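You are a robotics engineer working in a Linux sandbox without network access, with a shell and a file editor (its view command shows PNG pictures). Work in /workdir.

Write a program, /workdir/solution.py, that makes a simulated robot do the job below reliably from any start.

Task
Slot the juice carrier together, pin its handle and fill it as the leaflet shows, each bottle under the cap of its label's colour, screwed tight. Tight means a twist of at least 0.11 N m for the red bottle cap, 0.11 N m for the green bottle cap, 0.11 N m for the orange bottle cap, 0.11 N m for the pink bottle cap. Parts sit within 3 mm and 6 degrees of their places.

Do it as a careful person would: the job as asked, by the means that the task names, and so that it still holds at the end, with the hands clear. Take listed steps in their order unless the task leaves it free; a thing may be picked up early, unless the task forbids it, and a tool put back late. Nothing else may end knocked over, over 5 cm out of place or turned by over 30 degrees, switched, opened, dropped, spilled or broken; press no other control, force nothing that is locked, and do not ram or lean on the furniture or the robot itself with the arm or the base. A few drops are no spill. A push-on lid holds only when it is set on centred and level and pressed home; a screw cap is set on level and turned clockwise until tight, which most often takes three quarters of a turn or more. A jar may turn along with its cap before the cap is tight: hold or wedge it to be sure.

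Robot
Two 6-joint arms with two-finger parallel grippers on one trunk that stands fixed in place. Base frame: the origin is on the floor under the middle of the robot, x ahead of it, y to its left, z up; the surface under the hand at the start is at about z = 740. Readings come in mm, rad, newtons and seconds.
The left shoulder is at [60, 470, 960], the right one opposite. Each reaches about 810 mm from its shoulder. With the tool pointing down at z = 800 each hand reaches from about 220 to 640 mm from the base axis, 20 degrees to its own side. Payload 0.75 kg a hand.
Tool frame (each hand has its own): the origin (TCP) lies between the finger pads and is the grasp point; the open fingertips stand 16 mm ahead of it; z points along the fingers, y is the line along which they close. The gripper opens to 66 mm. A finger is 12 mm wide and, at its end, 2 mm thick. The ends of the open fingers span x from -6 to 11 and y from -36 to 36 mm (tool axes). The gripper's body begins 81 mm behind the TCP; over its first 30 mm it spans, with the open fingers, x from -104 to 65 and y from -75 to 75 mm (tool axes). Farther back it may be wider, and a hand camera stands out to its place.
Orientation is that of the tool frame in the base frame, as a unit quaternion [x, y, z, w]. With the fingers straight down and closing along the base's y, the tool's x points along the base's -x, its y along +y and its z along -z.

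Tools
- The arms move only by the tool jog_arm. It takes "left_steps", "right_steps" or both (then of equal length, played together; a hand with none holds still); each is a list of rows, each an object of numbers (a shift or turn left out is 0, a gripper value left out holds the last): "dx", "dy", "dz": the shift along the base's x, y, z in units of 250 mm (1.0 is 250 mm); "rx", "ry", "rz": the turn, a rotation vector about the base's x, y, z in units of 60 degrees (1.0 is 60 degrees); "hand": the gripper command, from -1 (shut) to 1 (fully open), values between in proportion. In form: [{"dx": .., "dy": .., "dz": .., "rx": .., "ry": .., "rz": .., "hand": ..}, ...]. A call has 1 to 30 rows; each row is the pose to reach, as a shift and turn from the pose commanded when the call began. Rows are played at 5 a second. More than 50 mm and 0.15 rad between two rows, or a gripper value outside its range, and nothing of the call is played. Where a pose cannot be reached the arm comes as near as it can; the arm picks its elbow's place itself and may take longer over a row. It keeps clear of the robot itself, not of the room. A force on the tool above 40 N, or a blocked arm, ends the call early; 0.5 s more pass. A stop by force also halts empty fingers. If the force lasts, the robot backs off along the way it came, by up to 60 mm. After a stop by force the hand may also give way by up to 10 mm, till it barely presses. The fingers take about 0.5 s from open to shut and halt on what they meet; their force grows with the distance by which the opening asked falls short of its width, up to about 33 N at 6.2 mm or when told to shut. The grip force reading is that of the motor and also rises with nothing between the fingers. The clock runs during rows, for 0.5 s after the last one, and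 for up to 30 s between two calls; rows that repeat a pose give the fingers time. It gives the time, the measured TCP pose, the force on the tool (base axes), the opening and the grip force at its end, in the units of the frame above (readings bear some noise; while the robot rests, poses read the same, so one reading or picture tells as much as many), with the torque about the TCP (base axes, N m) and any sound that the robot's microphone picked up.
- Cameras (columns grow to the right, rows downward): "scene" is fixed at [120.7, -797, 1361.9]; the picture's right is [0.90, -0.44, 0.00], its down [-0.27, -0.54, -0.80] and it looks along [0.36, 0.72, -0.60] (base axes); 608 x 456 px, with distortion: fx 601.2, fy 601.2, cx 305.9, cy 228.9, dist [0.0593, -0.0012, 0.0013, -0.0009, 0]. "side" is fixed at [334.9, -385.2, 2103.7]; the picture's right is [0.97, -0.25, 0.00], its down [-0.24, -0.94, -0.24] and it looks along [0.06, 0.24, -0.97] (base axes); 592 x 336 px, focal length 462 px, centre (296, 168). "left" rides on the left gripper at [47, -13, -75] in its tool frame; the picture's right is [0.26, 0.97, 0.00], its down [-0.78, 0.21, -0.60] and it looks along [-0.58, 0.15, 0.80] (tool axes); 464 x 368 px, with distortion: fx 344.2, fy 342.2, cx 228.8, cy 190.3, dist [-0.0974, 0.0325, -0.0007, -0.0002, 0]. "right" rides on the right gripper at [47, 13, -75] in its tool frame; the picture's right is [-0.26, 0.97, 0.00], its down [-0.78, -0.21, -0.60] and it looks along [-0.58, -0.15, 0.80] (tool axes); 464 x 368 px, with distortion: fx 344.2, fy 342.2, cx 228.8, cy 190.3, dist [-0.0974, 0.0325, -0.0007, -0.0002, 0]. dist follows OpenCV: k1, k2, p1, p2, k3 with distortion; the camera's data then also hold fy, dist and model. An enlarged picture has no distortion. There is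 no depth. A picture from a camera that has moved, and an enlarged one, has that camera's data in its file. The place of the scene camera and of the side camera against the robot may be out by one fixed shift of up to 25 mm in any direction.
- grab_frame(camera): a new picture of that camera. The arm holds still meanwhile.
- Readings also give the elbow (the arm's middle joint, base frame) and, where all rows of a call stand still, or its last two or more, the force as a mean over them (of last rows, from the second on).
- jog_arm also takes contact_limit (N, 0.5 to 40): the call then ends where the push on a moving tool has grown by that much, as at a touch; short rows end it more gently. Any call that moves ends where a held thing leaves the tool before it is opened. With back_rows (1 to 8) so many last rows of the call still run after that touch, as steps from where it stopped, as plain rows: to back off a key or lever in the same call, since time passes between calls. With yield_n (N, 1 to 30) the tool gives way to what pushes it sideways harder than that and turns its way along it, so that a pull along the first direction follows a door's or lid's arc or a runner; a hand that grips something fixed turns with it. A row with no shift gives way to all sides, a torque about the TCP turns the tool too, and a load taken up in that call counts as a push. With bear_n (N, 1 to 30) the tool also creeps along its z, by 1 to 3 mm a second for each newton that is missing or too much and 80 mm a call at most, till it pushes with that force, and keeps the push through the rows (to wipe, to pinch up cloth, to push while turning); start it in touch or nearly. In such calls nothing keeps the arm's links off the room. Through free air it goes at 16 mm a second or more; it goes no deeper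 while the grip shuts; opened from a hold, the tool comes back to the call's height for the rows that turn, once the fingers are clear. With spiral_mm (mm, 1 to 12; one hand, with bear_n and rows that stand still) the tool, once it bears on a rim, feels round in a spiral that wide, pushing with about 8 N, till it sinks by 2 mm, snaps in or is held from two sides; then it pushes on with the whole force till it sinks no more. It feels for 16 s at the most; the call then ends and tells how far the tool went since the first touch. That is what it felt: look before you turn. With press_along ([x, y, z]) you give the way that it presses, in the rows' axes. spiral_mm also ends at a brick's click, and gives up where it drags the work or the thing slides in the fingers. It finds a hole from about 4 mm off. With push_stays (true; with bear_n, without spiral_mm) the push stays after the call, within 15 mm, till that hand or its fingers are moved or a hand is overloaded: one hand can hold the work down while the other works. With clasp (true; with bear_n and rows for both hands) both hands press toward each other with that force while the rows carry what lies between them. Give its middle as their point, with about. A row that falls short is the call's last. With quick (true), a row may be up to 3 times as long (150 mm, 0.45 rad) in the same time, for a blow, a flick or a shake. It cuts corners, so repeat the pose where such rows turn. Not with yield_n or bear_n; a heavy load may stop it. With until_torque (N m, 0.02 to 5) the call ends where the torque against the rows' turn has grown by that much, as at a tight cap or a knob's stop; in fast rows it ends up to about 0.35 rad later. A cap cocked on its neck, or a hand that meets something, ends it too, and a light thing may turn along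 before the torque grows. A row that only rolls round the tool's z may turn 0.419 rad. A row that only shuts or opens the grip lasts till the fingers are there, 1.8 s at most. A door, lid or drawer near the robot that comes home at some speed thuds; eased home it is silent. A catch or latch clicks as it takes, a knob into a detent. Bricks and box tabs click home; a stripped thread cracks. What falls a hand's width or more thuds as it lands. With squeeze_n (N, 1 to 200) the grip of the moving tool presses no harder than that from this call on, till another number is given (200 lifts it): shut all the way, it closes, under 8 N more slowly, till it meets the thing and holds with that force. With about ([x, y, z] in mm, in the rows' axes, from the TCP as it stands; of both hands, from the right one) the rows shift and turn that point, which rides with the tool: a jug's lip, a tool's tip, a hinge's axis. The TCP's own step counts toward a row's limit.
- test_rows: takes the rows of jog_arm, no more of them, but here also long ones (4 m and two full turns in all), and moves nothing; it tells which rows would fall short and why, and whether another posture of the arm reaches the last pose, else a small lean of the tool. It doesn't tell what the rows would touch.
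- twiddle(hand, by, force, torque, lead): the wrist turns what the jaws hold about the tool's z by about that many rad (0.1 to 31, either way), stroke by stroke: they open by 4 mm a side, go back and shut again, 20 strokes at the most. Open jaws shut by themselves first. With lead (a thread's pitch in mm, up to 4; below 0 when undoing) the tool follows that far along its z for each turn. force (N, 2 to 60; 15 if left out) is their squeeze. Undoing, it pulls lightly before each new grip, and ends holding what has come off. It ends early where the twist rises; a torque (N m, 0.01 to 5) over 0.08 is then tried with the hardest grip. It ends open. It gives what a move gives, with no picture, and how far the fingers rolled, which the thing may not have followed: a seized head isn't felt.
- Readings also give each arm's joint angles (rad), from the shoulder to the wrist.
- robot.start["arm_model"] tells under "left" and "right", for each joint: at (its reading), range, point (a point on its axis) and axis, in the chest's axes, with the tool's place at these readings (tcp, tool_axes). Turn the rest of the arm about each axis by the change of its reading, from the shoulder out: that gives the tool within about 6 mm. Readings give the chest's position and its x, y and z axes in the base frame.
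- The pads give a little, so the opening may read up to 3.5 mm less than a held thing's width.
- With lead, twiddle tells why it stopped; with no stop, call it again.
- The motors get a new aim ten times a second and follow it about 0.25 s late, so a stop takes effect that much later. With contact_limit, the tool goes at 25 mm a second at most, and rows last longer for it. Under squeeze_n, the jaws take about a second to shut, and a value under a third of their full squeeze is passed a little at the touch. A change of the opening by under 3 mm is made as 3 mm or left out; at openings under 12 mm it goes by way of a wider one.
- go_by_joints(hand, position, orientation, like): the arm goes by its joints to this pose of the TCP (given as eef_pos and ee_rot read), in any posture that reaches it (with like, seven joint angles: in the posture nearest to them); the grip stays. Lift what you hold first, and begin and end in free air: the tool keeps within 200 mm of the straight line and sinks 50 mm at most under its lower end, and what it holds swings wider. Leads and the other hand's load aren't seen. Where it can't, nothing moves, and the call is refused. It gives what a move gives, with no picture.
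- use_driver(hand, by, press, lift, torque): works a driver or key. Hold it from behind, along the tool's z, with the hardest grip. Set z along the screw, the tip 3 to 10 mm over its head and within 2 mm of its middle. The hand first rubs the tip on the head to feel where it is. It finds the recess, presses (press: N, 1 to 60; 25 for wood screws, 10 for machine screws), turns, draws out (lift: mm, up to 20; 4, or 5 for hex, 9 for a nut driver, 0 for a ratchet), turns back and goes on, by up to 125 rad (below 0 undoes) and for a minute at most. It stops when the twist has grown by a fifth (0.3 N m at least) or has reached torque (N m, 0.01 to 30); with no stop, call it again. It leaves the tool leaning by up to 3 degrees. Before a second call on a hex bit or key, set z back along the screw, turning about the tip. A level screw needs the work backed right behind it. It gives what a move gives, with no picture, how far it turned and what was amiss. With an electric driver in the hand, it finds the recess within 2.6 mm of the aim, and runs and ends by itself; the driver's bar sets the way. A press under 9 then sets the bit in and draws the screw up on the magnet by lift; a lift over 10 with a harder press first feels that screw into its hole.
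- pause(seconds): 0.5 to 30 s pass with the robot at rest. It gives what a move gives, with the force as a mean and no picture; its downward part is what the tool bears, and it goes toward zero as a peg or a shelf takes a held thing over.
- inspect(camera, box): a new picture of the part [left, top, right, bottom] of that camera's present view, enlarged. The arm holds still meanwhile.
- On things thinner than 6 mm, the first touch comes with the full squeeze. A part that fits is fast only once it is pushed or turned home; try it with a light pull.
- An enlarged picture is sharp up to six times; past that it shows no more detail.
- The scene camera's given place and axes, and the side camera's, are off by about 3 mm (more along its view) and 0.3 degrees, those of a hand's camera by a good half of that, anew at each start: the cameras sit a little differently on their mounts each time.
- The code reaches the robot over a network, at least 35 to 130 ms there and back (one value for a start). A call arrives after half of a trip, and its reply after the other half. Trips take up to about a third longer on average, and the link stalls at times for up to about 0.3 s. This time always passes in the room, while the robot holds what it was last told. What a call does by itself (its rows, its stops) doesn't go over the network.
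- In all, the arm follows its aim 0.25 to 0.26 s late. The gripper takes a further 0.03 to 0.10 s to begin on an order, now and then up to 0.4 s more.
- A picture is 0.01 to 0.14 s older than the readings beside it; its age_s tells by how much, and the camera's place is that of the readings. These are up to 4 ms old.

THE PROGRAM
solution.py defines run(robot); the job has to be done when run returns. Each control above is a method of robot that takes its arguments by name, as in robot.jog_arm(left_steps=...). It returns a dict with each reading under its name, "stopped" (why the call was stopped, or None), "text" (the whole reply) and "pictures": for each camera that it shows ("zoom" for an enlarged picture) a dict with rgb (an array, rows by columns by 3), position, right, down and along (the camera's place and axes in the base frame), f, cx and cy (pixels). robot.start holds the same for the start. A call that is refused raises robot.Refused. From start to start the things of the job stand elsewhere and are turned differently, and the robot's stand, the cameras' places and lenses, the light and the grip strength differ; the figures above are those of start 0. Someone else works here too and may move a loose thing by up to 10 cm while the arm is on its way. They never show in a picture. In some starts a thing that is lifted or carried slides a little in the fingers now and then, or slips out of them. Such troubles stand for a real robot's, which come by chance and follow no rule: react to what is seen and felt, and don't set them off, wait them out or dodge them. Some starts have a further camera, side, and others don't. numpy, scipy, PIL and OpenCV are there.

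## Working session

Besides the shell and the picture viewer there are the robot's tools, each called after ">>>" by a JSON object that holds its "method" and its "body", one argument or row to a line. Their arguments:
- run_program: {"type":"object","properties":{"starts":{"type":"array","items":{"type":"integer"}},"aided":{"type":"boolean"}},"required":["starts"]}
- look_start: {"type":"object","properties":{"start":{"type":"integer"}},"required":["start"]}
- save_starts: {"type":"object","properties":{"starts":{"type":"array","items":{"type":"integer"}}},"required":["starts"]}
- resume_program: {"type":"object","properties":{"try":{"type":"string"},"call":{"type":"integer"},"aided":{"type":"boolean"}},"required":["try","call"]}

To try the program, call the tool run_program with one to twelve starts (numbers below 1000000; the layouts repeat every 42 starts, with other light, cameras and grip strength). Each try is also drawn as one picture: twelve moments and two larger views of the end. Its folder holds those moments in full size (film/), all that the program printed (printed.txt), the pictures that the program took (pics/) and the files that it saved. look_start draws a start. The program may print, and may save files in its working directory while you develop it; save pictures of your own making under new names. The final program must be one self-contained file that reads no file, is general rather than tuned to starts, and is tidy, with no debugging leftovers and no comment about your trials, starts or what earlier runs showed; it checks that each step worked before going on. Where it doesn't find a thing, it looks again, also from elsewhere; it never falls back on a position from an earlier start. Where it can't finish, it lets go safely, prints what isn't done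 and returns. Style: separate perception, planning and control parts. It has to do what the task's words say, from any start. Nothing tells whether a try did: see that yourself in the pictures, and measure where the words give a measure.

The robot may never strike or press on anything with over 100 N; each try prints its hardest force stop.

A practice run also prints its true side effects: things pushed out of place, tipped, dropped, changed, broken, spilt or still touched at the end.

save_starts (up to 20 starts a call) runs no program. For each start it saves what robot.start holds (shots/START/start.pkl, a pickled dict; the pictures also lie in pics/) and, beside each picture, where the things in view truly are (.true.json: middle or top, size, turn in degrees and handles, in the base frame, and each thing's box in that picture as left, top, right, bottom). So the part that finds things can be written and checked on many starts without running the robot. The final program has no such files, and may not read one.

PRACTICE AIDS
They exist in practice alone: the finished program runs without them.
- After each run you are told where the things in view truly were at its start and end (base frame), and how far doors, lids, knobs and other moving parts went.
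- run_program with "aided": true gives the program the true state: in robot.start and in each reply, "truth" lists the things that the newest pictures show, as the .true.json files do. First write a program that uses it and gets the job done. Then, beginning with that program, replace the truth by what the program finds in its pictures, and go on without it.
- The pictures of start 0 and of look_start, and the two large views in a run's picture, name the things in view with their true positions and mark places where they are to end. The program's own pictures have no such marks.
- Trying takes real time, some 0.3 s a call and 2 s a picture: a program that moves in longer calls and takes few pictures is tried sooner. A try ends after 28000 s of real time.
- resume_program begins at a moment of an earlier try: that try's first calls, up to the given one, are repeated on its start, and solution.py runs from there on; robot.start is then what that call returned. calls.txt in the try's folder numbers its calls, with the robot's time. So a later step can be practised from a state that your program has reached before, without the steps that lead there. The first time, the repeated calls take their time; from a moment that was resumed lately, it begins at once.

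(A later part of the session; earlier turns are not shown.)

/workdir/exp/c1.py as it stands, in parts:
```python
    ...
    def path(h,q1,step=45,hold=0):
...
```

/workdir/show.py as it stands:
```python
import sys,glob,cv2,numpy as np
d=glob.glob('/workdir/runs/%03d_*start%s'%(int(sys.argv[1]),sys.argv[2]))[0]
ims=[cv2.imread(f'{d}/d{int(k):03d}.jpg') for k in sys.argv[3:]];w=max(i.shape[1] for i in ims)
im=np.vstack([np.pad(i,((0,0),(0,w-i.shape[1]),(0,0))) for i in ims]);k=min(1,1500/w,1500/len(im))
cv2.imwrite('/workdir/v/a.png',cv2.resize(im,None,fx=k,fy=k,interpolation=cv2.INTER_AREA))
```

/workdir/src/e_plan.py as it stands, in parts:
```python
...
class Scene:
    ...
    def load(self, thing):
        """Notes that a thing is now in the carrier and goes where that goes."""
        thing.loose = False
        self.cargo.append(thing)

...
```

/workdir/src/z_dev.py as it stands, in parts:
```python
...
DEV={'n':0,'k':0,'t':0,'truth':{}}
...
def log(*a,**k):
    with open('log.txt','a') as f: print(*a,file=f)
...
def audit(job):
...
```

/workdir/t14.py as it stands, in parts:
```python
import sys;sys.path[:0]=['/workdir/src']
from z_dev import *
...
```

>>> {"method": "run_program", "body": {
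  "starts": [1,28,31,2,3,5],
  "aided": true
}}

```text
start 1: the program crashed; ended at 1053 s after 772 calls; force stops 0; side effects: none; picture: runs/030_start1/film.png
truly, at the start (base frame, mm): carrier floor middle [565.0, 24.0, 762.0], turned 175.0 degrees; cross board middle [441.0, 222.0, 775.0], turned -88.0 degrees; cross board middle [475.0, 223.0, 775.0], turned -88.0 degrees; cross board middle [509.0, 224.0, 775.0], turned -88.0 degrees; side board middle [543.0, 225.0, 770.0], turned -88.0 degrees; side board middle [577.0, 227.0, 770.0], turned -88.0 degrees; handle board middle [611.0, 228.0, 814.0], turned -88.0 degrees; locking pin middle [357.0, 299.0, 748.0], turned -111.0 degrees; locking pin middle [309.0, 201.0, 748.0], turned 138.0 degrees; pomegranate juice bottle middle [485.0, -231.0, 788.0], turned 14.0 degrees; apple juice bottle middle [616.0, -128.0, 788.0], turned -133.0 degrees; orange juice bottle middle [439.0, -137.0, 788.0], turned 79.0 degrees; raspberry juice bottle middle [306.0, 40.0, 788.0], turned -117.0 degrees; red bottle cap middle [324.0, -164.0, 747.0], turned -6.0 degrees; green bottle cap middle [385.0, 4.0, 747.0], turned 106.0 degrees; orange bottle cap middle [666.0, -252.0, 747.0], turned 138.0 degrees
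truly, at the end (base frame, mm): carrier floor middle [411.0, 30.0, 762.0], turned 175.0 degrees; cross board middle [463.0, 25.0, 778.0], turned -95.0 degrees; cross board middle [411.0, 30.0, 778.0], turned -95.0 degrees; cross board middle [359.0, 35.0, 778.0], turned 85.0 degrees; side board middle [416.0, 82.0, 782.0], turned -5.0 degrees; side board middle [407.0, -22.0, 782.0], turned -5.0 degrees; handle board middle [411.0, 30.0, 826.0], turned -5.0 degrees; locking pin middle [357.0, 299.0, 748.0], turned -111.0 degrees; locking pin middle [309.0, 201.0, 748.0], turned 138.0 degrees; pomegranate juice bottle middle [485.0, -231.0, 788.0], turned 14.0 degrees; apple juice bottle middle [616.0, -128.0, 788.0], turned -133.0 degrees; orange juice bottle middle [439.0, -137.0, 788.0], turned 79.0 degrees; raspberry juice bottle middle [294.0, -258.0, 788.0], turned 107.0 degrees; red bottle cap middle [324.0, -164.0, 747.0], turned -6.0 degrees; green bottle cap middle [296.0, -103.0, 747.0], turned -164.0 degrees; orange bottle cap middle [666.0, -252.0, 747.0], turned 138.0 degrees
Traceback (most recent call last):
  File "solution.py", line 3062, in run
    if k in(7,11,16,24,29): audit(job)
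                            ~~~~~^^^^^
  File "solution.py", line 3013, in audit
    if np.linalg.norm(o)<25: out.append('%s%s %s y%d t%s'%('!!'*(np.linalg.norm(o)>3),t['name'][:9],o,0 if 'bottle' in t['name'] else wrap(t['yaw']-f['yaw'],90),t['tilt']))
                                                           ~~~~^^~~~~~~~~~~~~~~~~~~~~
TypeError: can't multiply sequence by non-int of type 'numpy.bool'

start 28: the program crashed; ended at 441 s after 329 calls; force stops 0; side effects: none; picture: runs/030_start28/film.png
truly, at the start (base frame, mm): carrier floor middle [434.0, 49.0, 762.0], turned 9.0 degrees; cross board middle [284.0, 298.0, 775.0], turned -93.0 degrees; cross board middle [318.0, 296.0, 775.0], turned -93.0 degrees; cross board middle [352.0, 295.0, 775.0], turned -93.0 degrees; side board middle [386.0, 293.0, 770.0], turned -93.0 degrees; side board middle [420.0, 292.0, 770.0], turned -93.0 degrees; handle board middle [454.0, 290.0, 814.0], turned -93.0 degrees; locking pin middle [234.0, 115.0, 748.0], turned 108.0 degrees; locking pin middle [555.0, 178.0, 748.0], turned 3.0 degrees; pomegranate juice bottle middle [387.0, -252.0, 788.0], turned 173.0 degrees; apple juice bottle middle [205.0, -118.0, 788.0], turned -106.0 degrees; orange juice bottle middle [458.0, -75.0, 788.0], turned -9.0 degrees; raspberry juice bottle middle [642.0, -140.0, 788.0], turned 143.0 degrees; red bottle cap middle [353.0, -117.0, 747.0], turned -91.0 degrees; green bottle cap middle [302.0, -188.0, 747.0], turned 83.0 degrees; orange bottle cap middle [567.0, -115.0, 747.0], turned -170.0 degrees
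truly, at the end (base frame, mm): carrier floor middle [434.0, 50.0, 762.0], turned 9.0 degrees; cross board middle [383.0, 42.0, 778.0], turned 99.0 degrees; cross board middle [434.0, 50.0, 778.0], turned 99.0 degrees; cross board middle [485.0, 58.0, 778.0], turned 99.0 degrees; side board middle [442.0, -2.0, 782.0], turned 9.0 degrees; side board middle [426.0, 101.0, 782.0], turned -171.0 degrees; handle board middle [434.0, 50.0, 826.0], turned 9.0 degrees; locking pin middle [234.0, 115.0, 748.0], turned 108.0 degrees; locking pin middle [555.0, 178.0, 748.0], turned 3.0 degrees; pomegranate juice bottle middle [387.0, -252.0, 788.0], turned 173.0 degrees; apple juice bottle middle [205.0, -118.0, 788.0], turned -106.0 degrees; orange juice bottle middle [458.0, -75.0, 788.0], turned -9.0 degrees; raspberry juice bottle middle [642.0, -140.0, 788.0], turned 143.0 degrees; red bottle cap middle [353.0, -117.0, 747.0], turned -91.0 degrees; green bottle cap middle [302.0, -188.0, 747.0], turned 83.0 degrees; orange bottle cap middle [567.0, -115.0, 747.0], turned -170.0 degrees
Traceback (most recent call last):
  File "solution.py", line 3062, in run
    if k in(7,11,16,24,29): audit(job)
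                            ~~~~~^^^^^
  File "solution.py", line 3013, in audit
    if np.linalg.norm(o)<25: out.append('%s%s %s y%d t%s'%('!!'*(np.linalg.norm(o)>3),t['name'][:9],o,0 if 'bottle' in t['name'] else wrap(t['yaw']-f['yaw'],90),t['tilt']))
                                                           ~~~~^^~~~~~~~~~~~~~~~~~~~~
TypeError: can't multiply sequence by non-int of type 'numpy.bool'

start 31: the program crashed; ended at 471 s after 382 calls; force stops 0; side effects: none; picture: runs/030_start31/film.png
truly, at the start (base frame, mm): carrier floor middle [483.0, -97.0, 762.0], turned -93.0 degrees; cross board middle [343.0, 142.0, 775.0], turned -90.0 degrees; cross board middle [377.0, 143.0, 775.0], turned -90.0 degrees; cross board middle [411.0, 143.0, 775.0], turned -90.0 degrees; side board middle [445.0, 143.0, 770.0], turned -90.0 degrees; side board middle [479.0, 143.0, 770.0], turned -90.0 degrees; handle board middle [513.0, 143.0, 814.0], turned -90.0 degrees; locking pin middle [351.0, -177.0, 748.0], turned -25.0 degrees; locking pin middle [483.0, -240.0, 748.0], turned 118.0 degrees; pomegranate juice bottle middle [532.0, -314.0, 788.0], turned -89.0 degrees; apple juice bottle middle [755.0, -352.0, 788.0], turned 60.0 degrees; orange juice bottle middle [363.0, -379.0, 788.0], turned -64.0 degrees; raspberry juice bottle middle [431.0, -359.0, 788.0], turned -42.0 degrees; red bottle cap middle [696.0, -322.0, 747.0], turned 13.0 degrees; green bottle cap middle [387.0, -276.0, 747.0], turned -78.0 degrees; orange bottle cap middle [618.0, -367.0, 747.0], turned -86.0 degrees
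truly, at the end (base frame, mm): carrier floor middle [377.0, -105.0, 762.0], turned -78.0 degrees; cross board middle [367.0, -54.0, 778.0], turned -168.0 degrees; cross board middle [377.0, -105.0, 778.0], turned -168.0 degrees; cross board middle [387.0, -156.0, 778.0], turned -168.0 degrees; side board middle [326.0, -115.0, 782.0], turned -78.0 degrees; side board middle [428.0, -94.0, 782.0], turned -78.0 degrees; handle board middle [377.0, -104.0, 826.0], turned -78.0 degrees; locking pin middle [326.0, -296.0, 748.0], turned -149.0 degrees; locking pin middle [483.0, -240.0, 748.0], turned 118.0 degrees; pomegranate juice bottle middle [532.0, -314.0, 788.0], turned -89.0 degrees; apple juice bottle middle [755.0, -352.0, 788.0], turned 60.0 degrees; orange juice bottle middle [363.0, -379.0, 788.0], turned -64.0 degrees; raspberry juice bottle middle [431.0, -359.0, 788.0], turned -42.0 degrees; red bottle cap middle [696.0, -322.0, 747.0], turned 13.0 degrees; green bottle cap middle [387.0, -276.0, 747.0], turned -78.0 degrees; orange bottle cap middle [618.0, -367.0, 747.0], turned -86.0 degrees
Traceback (most recent call last):
  File "solution.py", line 3062, in run
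    if k in(7,11,16,24,29): audit(job)
                            ~~~~~^^^^^
  File "solution.py", line 3013, in audit
    if np.linalg.norm(o)<25: out.append('%s%s %s y%d t%s'%('!!'*(np.linalg.norm(o)>3),t['name'][:9],o,0 if 'bottle' in t['name'] else wrap(t['yaw']-f['yaw'],90),t['tilt']))
                                                           ~~~~^^~~~~~~~~~~~~~~~~~~~~
TypeError: can't multiply sequence by non-int of type 'numpy.bool'

start 2: the program crashed; ended at 430 s after 326 calls; force stops 0; side effects: none; picture: runs/030_start2/film.png
truly, at the start (base frame, mm): carrier floor middle [473.0, 105.0, 762.0], turned -94.0 degrees; cross board middle [387.0, 330.0, 775.0], turned -90.0 degrees; cross board middle [421.0, 330.0, 775.0], turned -90.0 degrees; cross board middle [455.0, 330.0, 775.0], turned -90.0 degrees; side board middle [489.0, 331.0, 770.0], turned -90.0 degrees; side board middle [523.0, 331.0, 770.0], turned -90.0 degrees; handle board middle [557.0, 331.0, 814.0], turned -90.0 degrees; locking pin middle [595.0, -4.0, 748.0], turned 136.0 degrees; locking pin middle [348.0, 163.0, 748.0], turned 131.0 degrees; pomegranate juice bottle middle [415.0, -91.0, 788.0], turned -172.0 degrees; apple juice bottle middle [542.0, -178.0, 788.0], turned -66.0 degrees; orange juice bottle middle [418.0, -173.0, 788.0], turned 43.0 degrees; raspberry juice bottle middle [620.0, -186.0, 788.0], turned 113.0 degrees; red bottle cap middle [579.0, -108.0, 747.0], turned -177.0 degrees; green bottle cap middle [627.0, 126.0, 747.0], turned 83.0 degrees; orange bottle cap middle [337.0, 29.0, 747.0], turned 83.0 degrees
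truly, at the end (base frame, mm): carrier floor middle [473.0, 105.0, 762.0], turned -94.0 degrees; cross board middle [477.0, 157.0, 778.0], turned 176.0 degrees; cross board middle [473.0, 105.0, 778.0], turned 176.0 degrees; cross board middle [470.0, 53.0, 778.0], turned 176.0 degrees; side board middle [422.0, 109.0, 782.0], turned -94.0 degrees; side board middle [525.0, 101.0, 782.0], turned -94.0 degrees; handle board middle [473.0, 105.0, 826.0], turned -94.0 degrees; locking pin middle [595.0, -4.0, 748.0], turned 136.0 degrees; locking pin middle [348.0, 163.0, 748.0], turned 131.0 degrees; pomegranate juice bottle middle [415.0, -91.0, 788.0], turned -172.0 degrees; apple juice bottle middle [542.0, -178.0, 788.0], turned -66.0 degrees; orange juice bottle middle [418.0, -173.0, 788.0], turned 43.0 degrees; raspberry juice bottle middle [620.0, -186.0, 788.0], turned 113.0 degrees; red bottle cap middle [579.0, -108.0, 747.0], turned -177.0 degrees; green bottle cap middle [627.0, 126.0, 747.0], turned 83.0 degrees; orange bottle cap middle [337.0, 29.0, 747.0], turned 83.0 degrees
Traceback (most recent call last):
  File "solution.py", line 3062, in run
    if k in(7,11,16,24,29): audit(job)
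                            ~~~~~^^^^^
  File "solution.py", line 3013, in audit
    if np.linalg.norm(o)<25: out.append('%s%s %s y%d t%s'%('!!'*(np.linalg.norm(o)>3),t['name'][:9],o,0 if 'bottle' in t['name'] else wrap(t['yaw']-f['yaw'],90),t['tilt']))
                                                           ~~~~^^~~~~~~~~~~~~~~~~~~~~
TypeError: can't multiply sequence by non-int of type 'numpy.bool'

start 3: the program crashed; ended at 499 s after 403 calls; force stops 0; side effects: none; picture: runs/030_start3/film.png
truly, at the start (base frame, mm): carrier floor middle [541.0, 28.0, 762.0], turned -83.0 degrees; cross board middle [414.0, 279.0, 775.0], turned -91.0 degrees; cross board middle [448.0, 278.0, 775.0], turned -91.0 degrees; cross board middle [482.0, 278.0, 775.0], turned -91.0 degrees; side board middle [516.0, 278.0, 770.0], turned -91.0 degrees; side board middle [550.0, 277.0, 770.0], turned -91.0 degrees; handle board middle [584.0, 277.0, 814.0], turned -91.0 degrees; locking pin middle [416.0, -101.0, 748.0], turned -43.0 degrees; locking pin middle [362.0, 232.0, 748.0], turned -134.0 degrees; pomegranate juice bottle middle [613.0, -139.0, 788.0], turned -2.0 degrees; apple juice bottle middle [672.0, -13.0, 788.0], turned 129.0 degrees; orange juice bottle middle [610.0, -223.0, 788.0], turned -168.0 degrees; raspberry juice bottle middle [412.0, 97.0, 788.0], turned -12.0 degrees; red bottle cap middle [676.0, -93.0, 747.0], turned -93.0 degrees; green bottle cap middle [488.0, -193.0, 747.0], turned 161.0 degrees; orange bottle cap middle [549.0, -140.0, 747.0], turned -140.0 degrees
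truly, at the end (base frame, mm): carrier floor middle [442.0, 38.0, 762.0], turned -98.0 degrees; cross board middle [450.0, 89.0, 778.0], turned -8.0 degrees; cross board middle [442.0, 38.0, 778.0], turned 172.0 degrees; cross board middle [435.0, -14.0, 778.0], turned -8.0 degrees; side board middle [391.0, 45.0, 782.0], turned -98.0 degrees; side board middle [494.0, 30.0, 782.0], turned -98.0 degrees; handle board middle [442.0, 38.0, 826.0], turned -98.0 degrees; locking pin middle [416.0, -101.0, 748.0], turned -43.0 degrees; locking pin middle [362.0, 232.0, 748.0], turned -134.0 degrees; pomegranate juice bottle middle [613.0, -139.0, 788.0], turned -2.0 degrees; apple juice bottle middle [672.0, -13.0, 788.0], turned 129.0 degrees; orange juice bottle middle [610.0, -223.0, 788.0], turned -168.0 degrees; raspberry juice bottle middle [343.0, 319.0, 788.0], turned 102.0 degrees; red bottle cap middle [676.0, -93.0, 747.0], turned -93.0 degrees; green bottle cap middle [488.0, -193.0, 747.0], turned 161.0 degrees; orange bottle cap middle [549.0, -140.0, 747.0], turned -140.0 degrees
Traceback (most recent call last):
  File "solution.py", line 3062, in run
    if k in(7,11,16,24,29): audit(job)
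                            ~~~~~^^^^^
  File "solution.py", line 3013, in audit
    if np.linalg.norm(o)<25: out.append('%s%s %s y%d t%s'%('!!'*(np.linalg.norm(o)>3),t['name'][:9],o,0 if 'bottle' in t['name'] else wrap(t['yaw']-f['yaw'],90),t['tilt']))
                                                           ~~~~^^~~~~~~~~~~~~~~~~~~~~
TypeError: can't multiply sequence by non-int of type 'numpy.bool'

start 5: the program crashed; ended at 574 s after 416 calls; force stops 0; side effects: none; picture: runs/030_start5/film.png
truly, at the start (base frame, mm): carrier floor middle [449.0, -52.0, 762.0], turned -91.0 degrees; cross board middle [341.0, 178.0, 775.0], turned -91.0 degrees; cross board middle [375.0, 177.0, 775.0], turned -91.0 degrees; cross board middle [409.0, 177.0, 775.0], turned -91.0 degrees; side board middle [443.0, 176.0, 770.0], turned -91.0 degrees; side board middle [477.0, 176.0, 770.0], turned -91.0 degrees; handle board middle [511.0, 175.0, 814.0], turned -91.0 degrees; locking pin middle [272.0, 215.0, 748.0], turned -38.0 degrees; locking pin middle [545.0, -207.0, 748.0], turned 155.0 degrees; pomegranate juice bottle middle [587.0, -326.0, 788.0], turned 72.0 degrees; apple juice bottle middle [317.0, -128.0, 788.0], turned 104.0 degrees; orange juice bottle middle [597.0, -75.0, 788.0], turned 141.0 degrees; raspberry juice bottle middle [291.0, -378.0, 788.0], turned 118.0 degrees; red bottle cap middle [486.0, -221.0, 747.0], turned -133.0 degrees; green bottle cap middle [354.0, -232.0, 747.0], turned -165.0 degrees; orange bottle cap middle [258.0, -109.0, 747.0], turned -170.0 degrees
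truly, at the end (base frame, mm): carrier floor middle [409.0, -18.0, 762.0], turned -180.0 degrees; cross board middle [460.0, -19.0, 778.0], turned 90.0 degrees; cross board middle [408.0, -19.0, 778.0], turned -90.0 degrees; cross board middle [356.0, -19.0, 778.0], turned -90.0 degrees; side board middle [408.0, 34.0, 782.0], turned 0.0 degrees; side board middle [408.0, -70.0, 782.0], turned 0.0 degrees; handle board middle [408.0, -19.0, 826.0], turned 0.0 degrees; locking pin middle [272.0, 215.0, 748.0], turned -38.0 degrees; locking pin middle [545.0, -207.0, 748.0], turned 155.0 degrees; pomegranate juice bottle middle [587.0, -326.0, 788.0], turned 72.0 degrees; apple juice bottle middle [414.0, -300.0, 788.0], turned 104.0 degrees; orange juice bottle middle [597.0, -75.0, 788.0], turned 141.0 degrees; raspberry juice bottle middle [291.0, -378.0, 788.0], turned 118.0 degrees; red bottle cap middle [486.0, -221.0, 747.0], turned -133.0 degrees; green bottle cap middle [354.0, -232.0, 747.0], turned -165.0 degrees; orange bottle cap middle [258.0, -109.0, 747.0], turned -170.0 degrees
Traceback (most recent call last):
  File "solution.py", line 3062, in run
    if k in(7,11,16,24,29): audit(job)
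                            ~~~~~^^^^^
  File "solution.py", line 3013, in audit
    if np.linalg.norm(o)<25: out.append('%s%s %s y%d t%s'%('!!'*(np.linalg.norm(o)>3),t['name'][:9],o,0 if 'bottle' in t['name'] else wrap(t['yaw']-f['yaw'],90),t['tilt']))
                                                           ~~~~^^~~~~~~~~~~~~~~~~~~~~
TypeError: can't multiply sequence by non-int of type 'numpy.bool'
```

```bash
cd /workdir && python - <<'E'
import sys;sys.path[:0]=['/workdir'];from ed import *
sub('z_dev.py',"'!!'*(np.linalg.norm(o)>3)","'!!'*int(np.linalg.norm(o)>3)")
sub('z_dev.py',"        if k in(7,11,16,24,29): audit(job)\n","""        if k in(7,11,16,24,28):
            try: audit(job)
            except Exception: log(traceback.format_exc())
""")
sys.path[:0]=['/workdir/src']
import z_dev,json,types
from z_dev import *
L=json.load(open('shots/1/pics/000_scene.true.json'))['things'];L[1]['centre']=[565,24,778];DEV['truth']={t['name']:t for t in L};DEV['last']=L
job=types.SimpleNamespace(link=types.SimpleNamespace(picture=lambda c:0),eyes=types.SimpleNamespace(wide={}),scene=None)
z_dev.log=print;audit(job)
E
for s in 1 28 31 2 3 5; do echo "--- $s"; grep -E "^== step|TROUBLE|^drag|^site|!c" runs/030_start$s/log.txt | cut -c1-220; done
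```

```text
AUDIT cross boa [0. 0. 1.] y7 t0
--- 1
== step 0 finding the things call 0 t 0 real 0
== step 1 bringing the floor within reach call 79 t 114.6 real 128
site [404.7  28. ] 174.60 from [562.1  22.9] 174.60
drag plan (left 2.86 19 [pink bottle, green cap])
drag plan (left 2.16 19 [green cap])
drag plan (left 1.46 19 [])
drag plan (left 1.46 19 [])
drag None [-3.3 2.2 -1.6 | -0.1 -0.2 -0.1]
drag None [-0.5 0.7 -2.4 | -0.0 -0.3 -0.2]
dragged None [-0.2 1.7 -2.7 | 0.6 0.4 0.0]
== step 2 slotting in board 1 (cross) call 166 t 268.0 real 251
TROUBLE 0 Trouble('the cross board does not sit in its place') 284 (carry_out) (fit_board)
TROUBLE 1 Missing('the cross is not where it should be') 330 (misfit) (seating)
== step 3 slotting in board 2 (cross) call 374 t 567.6 real 468
== step 4 slotting in board 3 (cross) call 433 t 638.9 real 527
   !c450 jog_arm stopped in row 4 (left hand): the held thing left the tool; the commanded pose is now the measured one ['stopped in row 4 (left hand): the held thing left the tool; the commanded pose is now the measured
TROUBLE 0 Missing('the cross is not where it should be') 450 (follow) (send)
== step 5 slotting in board 4 (side) call 554 t 789.3 real 664
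== step 6 slotting in board 5 (side) call 597 t 839.4 real 706
== step 7 slotting in board 6 (handle) call 641 t 889.5 real 751
--- 28
== step 0 finding the things call 0 t 0 real 0
== step 1 bringing the floor within reach call 60 t 88.7 real 109
site [432.6  53.2] 9.21 from [432.6  53.2] 9.21
== step 2 slotting in board 1 (cross) call 62 t 88.7 real 145
== step 3 slotting in board 2 (cross) call 104 t 162.5 real 194
== step 4 slotting in board 3 (cross) call 145 t 214.0 real 237
== step 5 slotting in board 4 (side) call 185 t 266.1 real 286
== step 6 slotting in board 5 (side) call 235 t 329.2 real 348
== step 7 slotting in board 6 (handle) call 277 t 382.0 real 400
--- 31
== step 0 finding the things call 0 t 0 real 0
== step 1 bringing the floor within reach call 60 t 87.6 real 109
site [ 383.4 -100. ] -77.84 from [490.9 -94.6] -92.84
drag plan (right 1.52 13 [pin])
drag plan (right 0.82 13 [])
drag plan (right 0.82 13 [])
drag None [1.4 -1.6 -1.9 | 0.2 -0.2 1.6]
drag None [0.8 0.6 -1.2 | 0.3 -0.3 -0.1]
dragged None [0.9 0.1 -0.8 | 0.4 -0.3 -0.1]
== step 2 slotting in board 1 (cross) call 118 t 186.5 real 203
== step 3 slotting in board 2 (cross) call 159 t 228.0 real 240
== step 4 slotting in board 3 (cross) call 202 t 272.8 real 285
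== step 5 slotting in board 4 (side) call 245 t 318.7 real 329
== step 6 slotting in board 5 (side) call 289 t 368.2 real 377
== step 7 slotting in board 6 (handle) call 332 t 416.9 real 426
--- 2
== step 0 finding the things call 0 t 0 real 0
== step 1 bringing the floor within reach call 59 t 87.5 real 109
site [470.  105.6] -93.96 from [470.  105.6] -93.96
== step 2 slotting in board 1 (cross) call 61 t 87.5 real 141
== step 3 slotting in board 2 (cross) call 99 t 158.5 real 186
== step 4 slotting in board 3 (cross) call 135 t 202.2 real 223
== step 5 slotting in board 4 (side) call 169 t 244.9 real 263
== step 6 slotting in board 5 (side) call 213 t 295.7 real 315
== step 7 slotting in board 6 (handle) call 276 t 375.2 real 395
--- 3
== step 0 finding the things call 0 t 0 real 0
== step 1 bringing the floor within reach call 59 t 78.9 real 96
site [440.5  44. ] -97.67 from [537.6  30.7] -82.67
drag plan (left 1.84 13 [pink bottle])
drag plan (left 1.14 13 [])
drag plan (left 1.14 13 [])
drag None [4.8 2.7 -3.9 | -0.3 0.0 -1.2]
drag None [-2.4 -1.4 -1.2 | 0.5 -0.0 0.4]
dragged None [-2.2 -1.1 -0.8 | 0.2 -0.4 0.4]
== step 2 slotting in board 1 (cross) call 114 t 173.1 real 187
== step 3 slotting in board 2 (cross) call 172 t 239.7 real 248
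== step 4 slotting in board 3 (cross) call 211 t 282.1 real 290
== step 5 slotting in board 4 (side) call 252 t 324.8 real 331
== step 6 slotting in board 5 (side) call 309 t 393.2 real 403
== step 7 slotting in board 6 (handle) call 350 t 441.2 real 449
--- 5
== step 0 finding the things call 0 t 0 real 0
== step 1 bringing the floor within reach call 60 t 87.6 real 103
site [405.5 -20. ] 178.74 from [445.1 -53.6] -91.26
drag plan (right 1.71 17 [green bottle])
drag plan (right 1.01 17 [])
drag plan (right 1.01 17 [])
drag None [5.7 0.1 0.7 | 0.3 0.6 -0.4]
drag None [-0.3 0.7 0.5 | 0.3 0.6 -0.3]
dragged None [1.1 -0.4 0.9 | 0.1 0.3 -0.6]
== step 2 slotting in board 1 (cross) call 109 t 178.4 real 197
== step 3 slotting in board 2 (cross) call 145 t 228.7 real 237
== step 4 slotting in board 3 (cross) call 187 t 278.3 real 283
== step 5 slotting in board 4 (side) call 243 t 344.3 real 350
== step 6 slotting in board 5 (side) call 286 t 395.9 real 400
== step 7 slotting in board 6 (handle) call 353 t 489.9 real 499
```

```bash
cd /workdir && awk '/== step 2 /,/== step 5 /' runs/030_start1/log.txt | cut -c1-250; sed -n 1,30p runs/030_start1/log.txt | cut -c1-200
```

```text
== step 2 slotting in board 1 (cross) call 166 t 268.0 real 251
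plan cross (left 1.05 10.00 22 0.00 [])
#8 c173 sight cross left+scene+side m0.91/358 [-5.2 -2.1 1.5 | -0.1 -0.1 -0.5] sd [0.6 0.2 0.6] colour 1
close_in miss [ 0.3  0.6 -0. ]
width 4.90
#9 c187 load cross left+scene+side m0.89/263 [0.8 -1.1 -2.3 | 0.5 0.3 0.5] sd [0.3 0.1 0.4] m0.90/482 [1.4 -1.8 1.0 | 0.1 -0.1 0.4] sd [0.1 0.2 0.3]
#10 c191 load cross left+scene+side m0.88/269 [-0.3 0.0 -0.5 | -0.1 0.0 0.1] sd [0.4 0.1 0.5] m0.92/419 [0.1 -0.4 0.5 | 0.0 -0.0 0.0] sd [0.1 0.3 0.4]
   adv 6.33 8.51 [ 1.7 -0.6  0. ]
   adv 3.33 8.56 [ 2.  -0.8  0. ]
#11 c200 load cross left+scene+side m0.89/274 [0.2 -0.1 -0.5 | -0.0 0.4 0.1] sd [0.4 0.1 0.5] m0.91/452 [0.4 0.3 -0.0 | 0.1 0.0 -0.1] sd [0.1 0.3 0.3]
   adv 10.13 11.66 [-0.1 -0.4  0. ]
   adv 3 3.31 [-0.5 -0.3  0. ]
   adv 0 0.41 [-0.8 -0.  -0. ]
#12 c216 seat cross left+scene+side m0.73/401 [-1.0 -0.6 10.6 | 0.0 -2.6 -0.7] sd [0.3 0.1 0.4] m0.93/564 [-0.6 0.3 2.2 | 0.0 -0.2 -0.1] sd [0.1 0.2 0.2]
MISFIT cross [-1.4 -1.3 8.6 | 0.3 -2.7 -0.6]
reach (0.96 left 9)
   adv 12.59 13.18 [-0.2 -0.3  0. ]
   adv 9.59 6.82 [-1.1  0.6  0. ]
   adv 6.59 6.15 [-0.4  0.9  0. ]
   adv 3.59 6.21 [ 1.1 -1.3  0. ]
   adv 0.59 4.78 [ 1.3 -2.2  0. ]
#13 c230 seat cross left+scene m0.75/363 [-1.7 0.2 -2.6 | -0.2 3.0 0.5] sd [0.2 0.1 0.4] m0.95/310 [0.3 -0.9 3.0 | -0.1 -0.2 -0.1] sd [0.1 0.2 0.4]
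MISFIT cross [-2.1 -0.8 3.2 | 0.3 0.2 -0.0]
reach (0.67 left 8)
   adv 14.73 13.69 [-0.5  0.3  0. ]
   adv 11.73 12.43 [-0.3  0.2  0. ]
   adv 8.73 7.19 [-0.3  0.5  0. ]
   adv 5.73 6.39 [ 0.1 -0.   0. ]
   adv 2.73 4.46 [ 0.6 -0.7  0. ]
   adv -0.27 1.67 [ 0.8 -0.9  0. ]
   adv -8.27 -5.81 [ 0.4 -0.5 -0. ]
   adv -12 -8.56 [ 0.8 -0.9 -0. ]
#14 c250 seat cross left+scene+side m0.58/394 [1.0 0.0 9.5 | -0.2 -1.7 0.2] sd [0.2 0.2 0.4] m0.94/545 [-2.0 1.3 -0.7 | 0.1 0.1 0.1] sd [0.2 0.2 0.4]
MISFIT cross [-2.2 -2.8 13.3 | 0.0 -1.4 0.1]
reach (1.00 left 9)
   adv 11.68 7.48 [-1.4  0.8  0. ]
   adv 8.68 10.32 [ 0.6 -1.   0. ]
   adv 5.68 4.96 [-0.1  0.9  0. ]
   adv 2.68 -0.87 [-1.5  2.2 -0. ]
   adv -0.32 -4.46 [-2.3  1.9 -0. ]
   adv -12 -12.47 [-1.3 -0.8 -0. ]
#15 c268 seat cross left+scene m0.60/399 [-2.0 -2.1 -0.6 | 1.3 0.4 -0.9] sd [0.2 0.1 0.4] m0.61/349 [2.9 -3.4 -2.0 | -0.2 -0.4 -0.3] sd [0.1 0.2 0.4]
MISFIT cross [-1.2 -2.2 15.1 | 1.7 -1.1 -0.4]
reach (0.91 left 9)
   adv 14.94 14.49 [-0.3 -0.4  0. ]
   adv 11.94 9.52 [-0.8  0.1  0. ]
   adv 8.94 8.32 [-1.5 -0.1  0. ]
   adv 5.94 3.23 [-0.8  1.6  0. ]
   adv 2.94 -0.10 [ 1.1 -0.3 -0. ]
   adv -0.06 0.04 [2.5 0.8 0. ]
   adv -8.06 -4.37 [ 3.1  0.  -0. ]
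   adv -12 -8.93 [ 2.8  0.7 -0. ]
TROUBLE 0 Trouble('the cross board does not sit in its place') 284 (carry_out) (fit_board)
#16 c290 relocate floor scene+side+scene m0.00/0 [-2.2 3.0 0.0 | 0.0 0.0 0.3] sd [0. 0. 0.] sure 0.96
#17 c294 seat cross left+scene+side m0.66/406 [-0.0 -2.8 11.4 | -0.5 -6.0 -0.4] sd [0.2 0.2 0.5] m0.98/526 [1.6 -0.1 1.8 | 0.2 -0.2 0.1] sd [0.2 0.2 0.4]
MISFIT cross [-1.2 -4.0 24.8 | 1.4 -6.9 -1.0]
reach (0.88 left 9)
   adv 10.78 11.27 [0.3 0.6 0. ]
   adv 7.78 5.50 [-0.5  0.6  0. ]
   adv 4.78 4.37 [0.1 0.3 0. ]
   adv 1.78 3.46 [ 0.5 -0.2  0. ]
   adv -1.22 -2.09 [-0.4 -0.6 -0. ]
   adv -12 -11.75 [-0.2 -0.8 -0. ]
#18 c312 seat cross left+scene m0.59/419 [-4.0 1.6 -11.4 | 0.9 5.7 0.2] sd [0.2 0.1 0.4] m0.72/330 [-1.0 -2.9 -1.2 | -0.2 -0.0 -0.1] sd [0.1 0.2 0.4]
MISFIT cross [-1.1 -3.1 14.3 | 2.4 -1.4 -0.6]
reach (0.91 left 9)
   adv 14.78 13.91 [-0.6 -0.4  0. ]
   adv 11.78 12.23 [-0.4  0.4  0. ]
   adv 8.78 6.75 [-0.6  1.4  0. ]
   adv 5.78 3.51 [-1.  -0.7  0. ]
   adv 2.78 3.34 [-0.3 -0.9  0. ]
   adv -0.22 1.48 [-0.5 -1.1  0. ]
   adv -3.22 -1.21 [-0.2 -2.  -0. ]
   adv -12 -9.45 [-0.  -1.3 -0. ]
#19 c330 seat cross left+scene m0.51/414 [3.0 -0.4 -1.6 | -0.6 1.2 0.2] sd [0.2 0.1 0.4] m0.94/316 [0.0 0.4 -1.1 | -0.1 -0.2 -0.0] sd [0.1 0.2 0.4]
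TROUBLE 1 Missing('the cross is not where it should be') 330 (misfit) (seating)
#20 c336 relocate floor scene+side+scene m0.00/0 [-0.6 2.5 0.0 | 0.0 0.0 0.0] sd [0. 0. 0.] sure 0.96
#21 c340 relocate cross scene+side+scene sure 0.64
#22 c342 relocate cross left sure 0.62
#23 c345 relocate cross right sure 0.59
#24 c348 relocate cross left sure 0.56
#25 c351 relocate cross right sure 0.52
#26 c360 relocate cross left+left+left sure 0.50
#27 c371 relocate cross right+right+right sure 0.50
#28 c374 seat cross right+scene+side m0.97/392 [1.0 0.5 2.0 | -0.1 -0.0 -0.3] sd [0.9 0.9 0.7] m0.98/565 [-0.5 1.0 1.3 | 0.0 -0.0 0.0] sd [0.9 0.9 0.7]
MISFIT cross [0.0 -0.0 0.6 | -0.0 -0.0 -0.4]
== step 3 slotting in board 2 (cross) call 374 t 567.6 real 468
plan cross (left 0.78 0.00 22 0.00 [])
#29 c382 sight cross left+scene+side m0.94/339 [-6.5 -2.0 -0.5 | 0.1 0.1 -0.5] sd [0.4 0.2 0.6] colour 1
close_in miss [1.1 0.6 1.8]
width 4.90
again 0.87 0.87 0.85 0.86 [1.1 -1.1 -3.0 | 0.6 -0.1 0.4]
#30 c395 load cross left+scene m0.87/167 [0.8 -1.1 -2.6 | 0.6 -0.0 0.4] sd [0.4 0.2 0.5] m0.87/621 [1.2 -0.5 -1.3 | 0.1 -0.2 -0.4] sd [0.1 0.1 0.2]
again 0.82 0.89 0.83 0.90 [-0.3 -0.1 1.1 | -0.2 0.2 0.1]
#31 c399 load cross left+scene+side m0.82/205 [0.3 0.2 -0.5 | -0.6 0.3 0.3] sd [0.4 0.1 0.5] m0.89/934 [0.0 -0.5 -0.8 | 0.0 -0.1 0.2] sd [0.1 0.1 0.2]
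   adv 9.53 9.41 [-0.2 -0.3  0. ]
   adv 6.53 8.83 [ 0.4 -1.6  0. ]
   adv 3.53 5.15 [ 0.4  0.6 -0. ]
   adv 0.53 3.24 [ 1.2  1.6 -0. ]
   adv 0.00 2.96 [ 1.1  1.8 -0. ]
#32 c416 seat cross left+scene+side m0.72/291 [1.0 -0.7 4.4 | -0.0 -0.6 0.2] sd [0.3 0.1 0.4] m0.92/1070 [0.9 0.7 1.3 | 0.0 -0.1 0.1] sd [0.1 0.1 0.2]
MISFIT cross [0.4 0.2 2.3 | 0.0 -0.6 0.2]
reach (0.71 left 8)
   adv 11.49 7.23 [-1.5  1.6  0. ]
   adv 8.49 8.30 [-0.6  0.8  0. ]
   adv 5.49 6.48 [ 0.5 -1.   0. ]
   adv 2.49 3.73 [ 0.2 -0.9  0. ]
   adv -0.51 0.60 [ 0.2 -1.2  0. ]
   adv -12 -6.57 [ 0.9 -1.7 -0. ]
#33 c433 seat cross left+scene m0.96/356 [-0.8 3.1 -2.6 | -0.0 0.5 -0.1] sd [0.2 0.2 0.2] m0.95/632 [-3.2 0.4 -1.8 | -0.1 -0.2 -0.2] sd [0.1 0.1 0.2]
MISFIT cross [-0.8 -0.0 1.4 | 0.2 -0.3 0.2]
== step 4 slotting in board 3 (cross) call 433 t 638.9 real 527
plan cross (left 0.63 0.00 22 0.00 [])
#34 c440 sight cross left+scene+side m0.93/360 [-7.1 -2.1 -0.7 | 0.0 0.2 -0.4] sd [0.4 0.2 0.6] colour 1
close_in miss [ 0.1 -0.3 -0.1]
width 4.90
   !c450 jog_arm stopped in row 4 (left hand): the held thing left the tool; the commanded pose is now the measured one ['stopped in row 4 (left hand): the held thing left the tool; the commanded pose is now the measured one']
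TROUBLE 0 Missing('the cross is not where it should be') 450 (follow) (send)
resumed 664.90 [ 0.8 -0.8  0. ]
#35 c456 relocate floor scene+side+scene m0.00/0 [1.3 -1.3 0.0 | 0.0 0.0 0.2] sd [0. 0. 0.] sure 0.96
#36 c460 relocate cross scene+side+scene m0.00/0 [-21.7 1.1 0.0 | 0.0 0.0 -3.7] sd [0. 0. 0.] sure 0.80
plan cross (left 0.67 0.00 22 0.00 [])
#37 c467 sight cross left+scene+side m0.63/387 [-3.2 -1.2 -0.3 | -0.2 0.3 4.1] sd [0.4 0.2 0.5] colour 1
#38 c472 relocate cross scene+side+scene m0.00/0 [0.2 0.4 0.0 | 0.0 0.0 0.2] sd [0. 0. 0.] sure 0.82
plan cross (left 0.68 0.00 22 0.00 [])
#39 c477 sight cross left+scene+side m0.66/363 [-3.5 -1.2 -1.4 | 0.6 -0.0 4.0] sd [0.3 0.2 0.5] colour 1
close_in miss [-0.5 -0.2  2. ]
width 5.10
again 0.75 0.91 0.75 0.91 [10.0 -0.2 -0.3 | 0.8 -12.7 0.8]
#40 c491 load cross left+scene m0.75/147 [1.0 -0.9 0.8 | -0.8 -1.2 2.0] sd [0.5 0.2 0.6] m0.91/534 [1.3 1.1 0.5 | -0.0 -0.2 -0.1] sd [0.1 0.1 0.2]
again 0.73 0.90 0.78 0.85 [-3.0 -0.9 8.7 | 0.4 -4.4 -0.1]
#41 c494 load cross left+scene m0.73/149 [-0.1 -0.2 1.4 | -0.0 -0.5 0.0] sd [0.5 0.2 0.6] m0.90/468 [0.2 0.1 0.6 | 0.2 -0.3 -0.0] sd [0.1 0.1 0.2]
   adv 10.43 13.43 [ 0.8 -1.2 -0. ]
   adv 7.43 12.58 [ 0.1 -4.   0. ]
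again 0.74 0.90 0.77 0.90 [-7.7 -0.8 7.2 | 0.6 1.7 0.4]
#42 c504 load cross left+scene m0.74/145 [-0.3 0.1 1.0 | 0.6 -0.7 -0.7] sd [0.5 0.2 0.6] m0.90/485 [0.1 -0.0 0.5 | 0.1 -0.2 0.1] sd [0.1 0.1 0.2]
   adv 8.46 6.64 [-1.1  3.   0. ]
   adv 3 6.55 [ 0.3  2.9 -0. ]
   adv 0 6.13 [ 0.8  2.4 -0. ]
again 0.78 0.91 0.94 0.94 [-1.1 0.2 4.8 | 1.0 -4.5 -0.3]
#43 c515 load cross left+scene m0.94/148 [-1.1 0.2 4.8 | 1.0 -4.5 -0.3] sd [0.4 0.2 0.6] m0.91/446 [-0.1 0.1 0.2 | -0.0 -0.2 -0.0] sd [0.1 0.1 0.3]
   adv 11.71 13.80 [ 0.1  0.1 -0. ]
   adv 8.71 8.69 [ 0.2  1.1 -0. ]
   adv 3 6.37 [ 0.6  0.4 -0. ]
   adv 0 4.57 [ 1.7 -0.7 -0. ]
again 0.85 0.92 0.74 0.92 [-0.6 -0.2 4.5 | -1.0 -1.0 0.4]
#44 c524 load cross left+scene m0.85/148 [5.0 0.6 -0.0 | -1.0 -4.0 0.1] sd [0.4 0.2 0.6] m0.92/459 [-1.1 0.6 -1.0 | 0.1 -0.1 0.0] sd [0.1 0.1 0.3]
   adv 9.21 12.35 [ 0.2  0.4 -0. ]
   adv 3 0.84 [-0.2  1.1 -0. ]
   adv 0 0.05 [ 0.5  0.6 -0. ]
#45 c539 seat cross left+scene m0.69/202 [-0.7 -1.4 8.1 | -1.3 -0.5 -0.3] sd [0.3 0.2 0.4] m0.90/584 [0.6 0.7 0.6 | -0.0 -0.2 -0.2] sd [0.1 0.1 0.2]
MISFIT cross [-1.3 -0.9 6.4 | -1.2 -0.6 -0.2]
reach (0.35 left 1)
   adv 5.68 4.76 [1.5 1.3 0. ]
   adv 2.68 1.86 [1.3 0.7 0. ]
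   adv -0.32 -1.32 [ 1.5  0.6 -0. ]
   adv -12 -10.12 [ 1.   1.4 -0. ]
#46 c554 seat cross left+scene m0.94/374 [1.5 4.6 -6.0 | 0.9 0.3 -0.1] sd [0.2 0.1 0.3] m0.93/559 [-3.8 0.3 -0.9 | 0.0 -0.2 0.1] sd [0.1 0.1 0.3]
MISFIT cross [-0.1 -0.3 1.1 | -0.0 -0.3 -0.3]
== step 5 slotting in board 4 (side) call 554 t 789.3 real 664
== step 0 finding the things call 0 t 0 real 0
calib right True 0.99 0.08 [565.7  17.9  -0.1]
calib right True 0.97 0.35 [567.5  14.7  -0.1]
calib right True 0.97 0.27 [569.   14.6  -0.1]
calib right False 0.94 1.05 [568.4  14.   -0.1]
calib right False 0.97 1.21 [568.8  14.2  -0.1]
calib right False 0.97 0.69 [568.6  14.4  -0.1]
calib right False 0.97 0.82 [567.3  14.6  -0.1]
calib right False 0.93 1.00 [566.9  15.   -0.1]
calib left True 0.80 1.36 [569.7   5.8  -0.1]
calib left True 0.86 27.21 [569.    7.7  -0.1]
calib left True 0.87 21.58 [567.4  13.4  -0.1]
calib left False 0.67 5.43 [555.7  23.2  -0.1]
calib left False 0.87 3.73 [557.   24.3  -0.1]
calib left False 0.96 3.16 [561.2  24.6  -0.1]
calib left False 0.94 1.53 [562.5  23.1  -0.1]
calib left False 0.96 1.66 [562.3  23.5  -0.1]
calib scene True 1.00 0.15 [562.1  24.1  -0.1]
calib side True 1.00 0.34 [562.1  22.9  -0.1]
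found orange bottle 0.62 [ 436.6 -139.5]
found pink bottle 0.44 [300.7  30.2]
found red bottle 0.55 [ 482.1 -233.2]
found green bottle 0.72 [ 614.6 -129.1]
found orange cap 0.53 [ 662.9 -253.9]
found pink cap 0.83 [526.4 -89.8]
found red cap 0.47 [ 320.8 -165.6]
found green cap 0.63 [381.8   2.1]
found pin 0.76 [310.9 201.8]
found pin 0.67 [336.7 295.2]
label -0.53
```

```bash
cd /workdir && sed -n 1,22p runs/029_start1/log.txt | cut -c1-200; python show.py 30 1 11 12 14
```

```text
== step 0 finding the things call 0 t 0 real 0
calib right True 0.98 0.08 [566.1  18.3  -0.1]
calib right True 0.98 0.27 [568.3  14.4  -0.1]
calib right True 0.98 0.31 [569.3  14.5  -0.1]
calib right False 0.95 0.37 [568.9  14.1  -0.1]
calib right False 0.96 0.83 [569.2  14.2  -0.1]
calib right False 0.96 0.61 [568.9  14.4  -0.1]
calib right False 0.98 0.76 [567.6  14.6  -0.1]
calib right False 0.97 1.07 [567.4  14.9  -0.1]
calib left True 0.82 6.69 [560.8   4.   -0.1]
calib left True 0.82 44.37 [560.    5.   -0.1]
calib left True 0.84 19.43 [563.8  19.   -0.1]
calib left False 0.98 1.63 [554.5  28.5  -0.1]
calib left False 0.95 1.39 [558.8  26.8  -0.1]
calib left False 0.97 1.79 [560.   26.4  -0.1]
calib left False 0.95 1.29 [561.2  25.4  -0.1]
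calib left False 0.95 1.14 [561.6  25.3  -0.1]
calib scene True 0.99 0.15 [561.6  25.2  -0.1]
calib side True 1.00 0.32 [561.6  23.7  -0.1]
found orange bottle 0.65 [ 436.5 -138.4]
found pink bottle 0.60 [302.1  39. ]
found red bottle 0.58 [ 482.1 -232.4]
```

View /workdir/v/a.png

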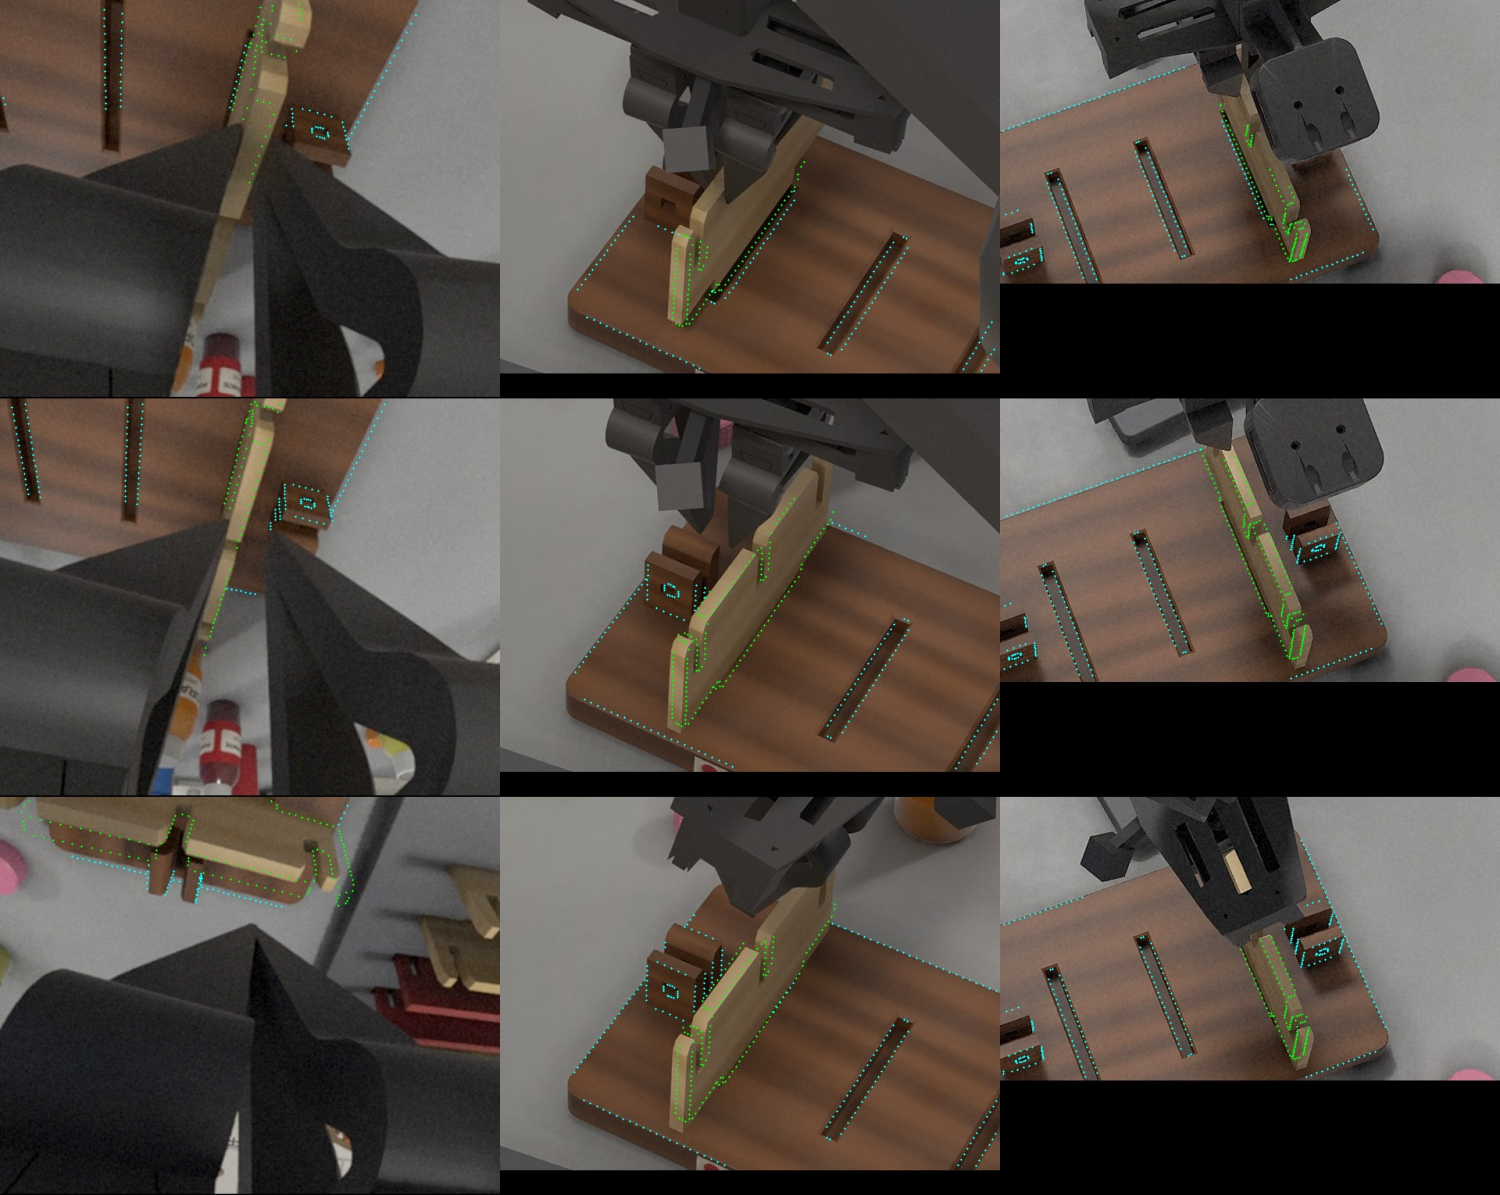

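```bash
cd /workdir && python show.py 30 1 34 36 39; sed -n 436,456p runs/030_start1/calls.txt; grep -h "^calib" runs/0{29,30}_*/log.txt | awk '$5>3' | wc -l; for f in runs/0{29,30}_*/log.txt; do echo $f $(grep "^calib" $f | awk '{printf "%s ",$5}'); done
```

```text
436 641.5 s jog_arm
437 645.3 s jog_arm
438 645.4 s grab_frame
439 645.5 s inspect
440 645.6 s inspect
441 647.6 s jog_arm
442 648.8 s jog_arm
443 650.2 s jog_arm
444 651.4 s jog_arm
445 652.6 s jog_arm
446 653.6 s jog_arm
447 655.0 s jog_arm
448 656.8 s jog_arm
449 658.0 s jog_arm
450 659.9 s jog_arm
451 664.1 s jog_arm
452 664.9 s go_by_joints
453 665.0 s grab_frame
454 665.1 s grab_frame
455 665.2 s inspect
456 665.3 s inspect
15
runs/029_start1/log.txt 0.08 0.27 0.31 0.37 0.83 0.61 0.76 1.07 6.69 44.37 19.43 1.63 1.39 1.79 1.29 1.14 0.15 0.32
runs/029_start14/log.txt 0.07 0.97 1.27 0.58 0.72 0.52 0.87 0.82 0.06 0.43 0.69 0.31 0.32 0.46 0.46 0.99 0.19 0.42
runs/029_start21/log.txt 0.12 0.29 0.94 2.02 0.91 0.80 0.82 0.30 0.18 4.34 0.89 0.99 0.43 0.80 0.65 0.30 0.03 0.25
runs/029_start24/log.txt 0.06 0.46 0.42 1.05 0.46 1.10 0.89 0.64 0.08 0.26 0.55 0.57 0.82 0.72 0.67 1.02 0.07 0.92
runs/029_start28/log.txt 0.14 0.21 0.43 0.27 0.52 0.83 0.44 1.19 0.13 0.76 0.37 0.44 0.78 0.96 0.79 0.70 0.18 0.18
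runs/029_start31/log.txt 1.38 12.23 16.34 15.20 1.11 0.80 1.24 0.94 0.12 0.32 0.38 0.65 0.48 0.34 0.13 0.38 0.21 0.30
runs/030_start1/log.txt 0.08 0.35 0.27 1.05 1.21 0.69 0.82 1.00 1.36 27.21 21.58 5.43 3.73 3.16 1.53 1.66 0.15 0.34
runs/030_start2/log.txt 0.08 0.20 1.14 0.44 0.50 0.36 0.57 0.23 0.16 0.17 0.34 0.38 0.44 0.38 0.85 1.08 0.07 0.23
runs/030_start28/log.txt 0.15 0.22 0.50 0.36 0.36 0.76 0.47 1.34 0.12 0.79 0.34 0.48 1.01 0.73 0.42 0.91 0.18 0.13
runs/030_start3/log.txt 0.05 0.27 0.47 1.17 0.63 0.49 0.58 0.50 0.03 0.19 0.38 0.38 0.25 0.73 0.49 0.38 0.16 0.10
runs/030_start31/log.txt 1.17 12.50 13.78 11.07 1.52 1.00 1.49 1.26 0.10 0.25 0.31 0.45 0.39 0.32 0.21 0.77 0.21 0.29
runs/030_start5/log.txt 0.07 0.37 0.21 0.87 0.79 0.73 0.87 0.99 0.06 0.63 0.33 0.64 0.46 0.54 0.42 0.48 0.13 0.30
```

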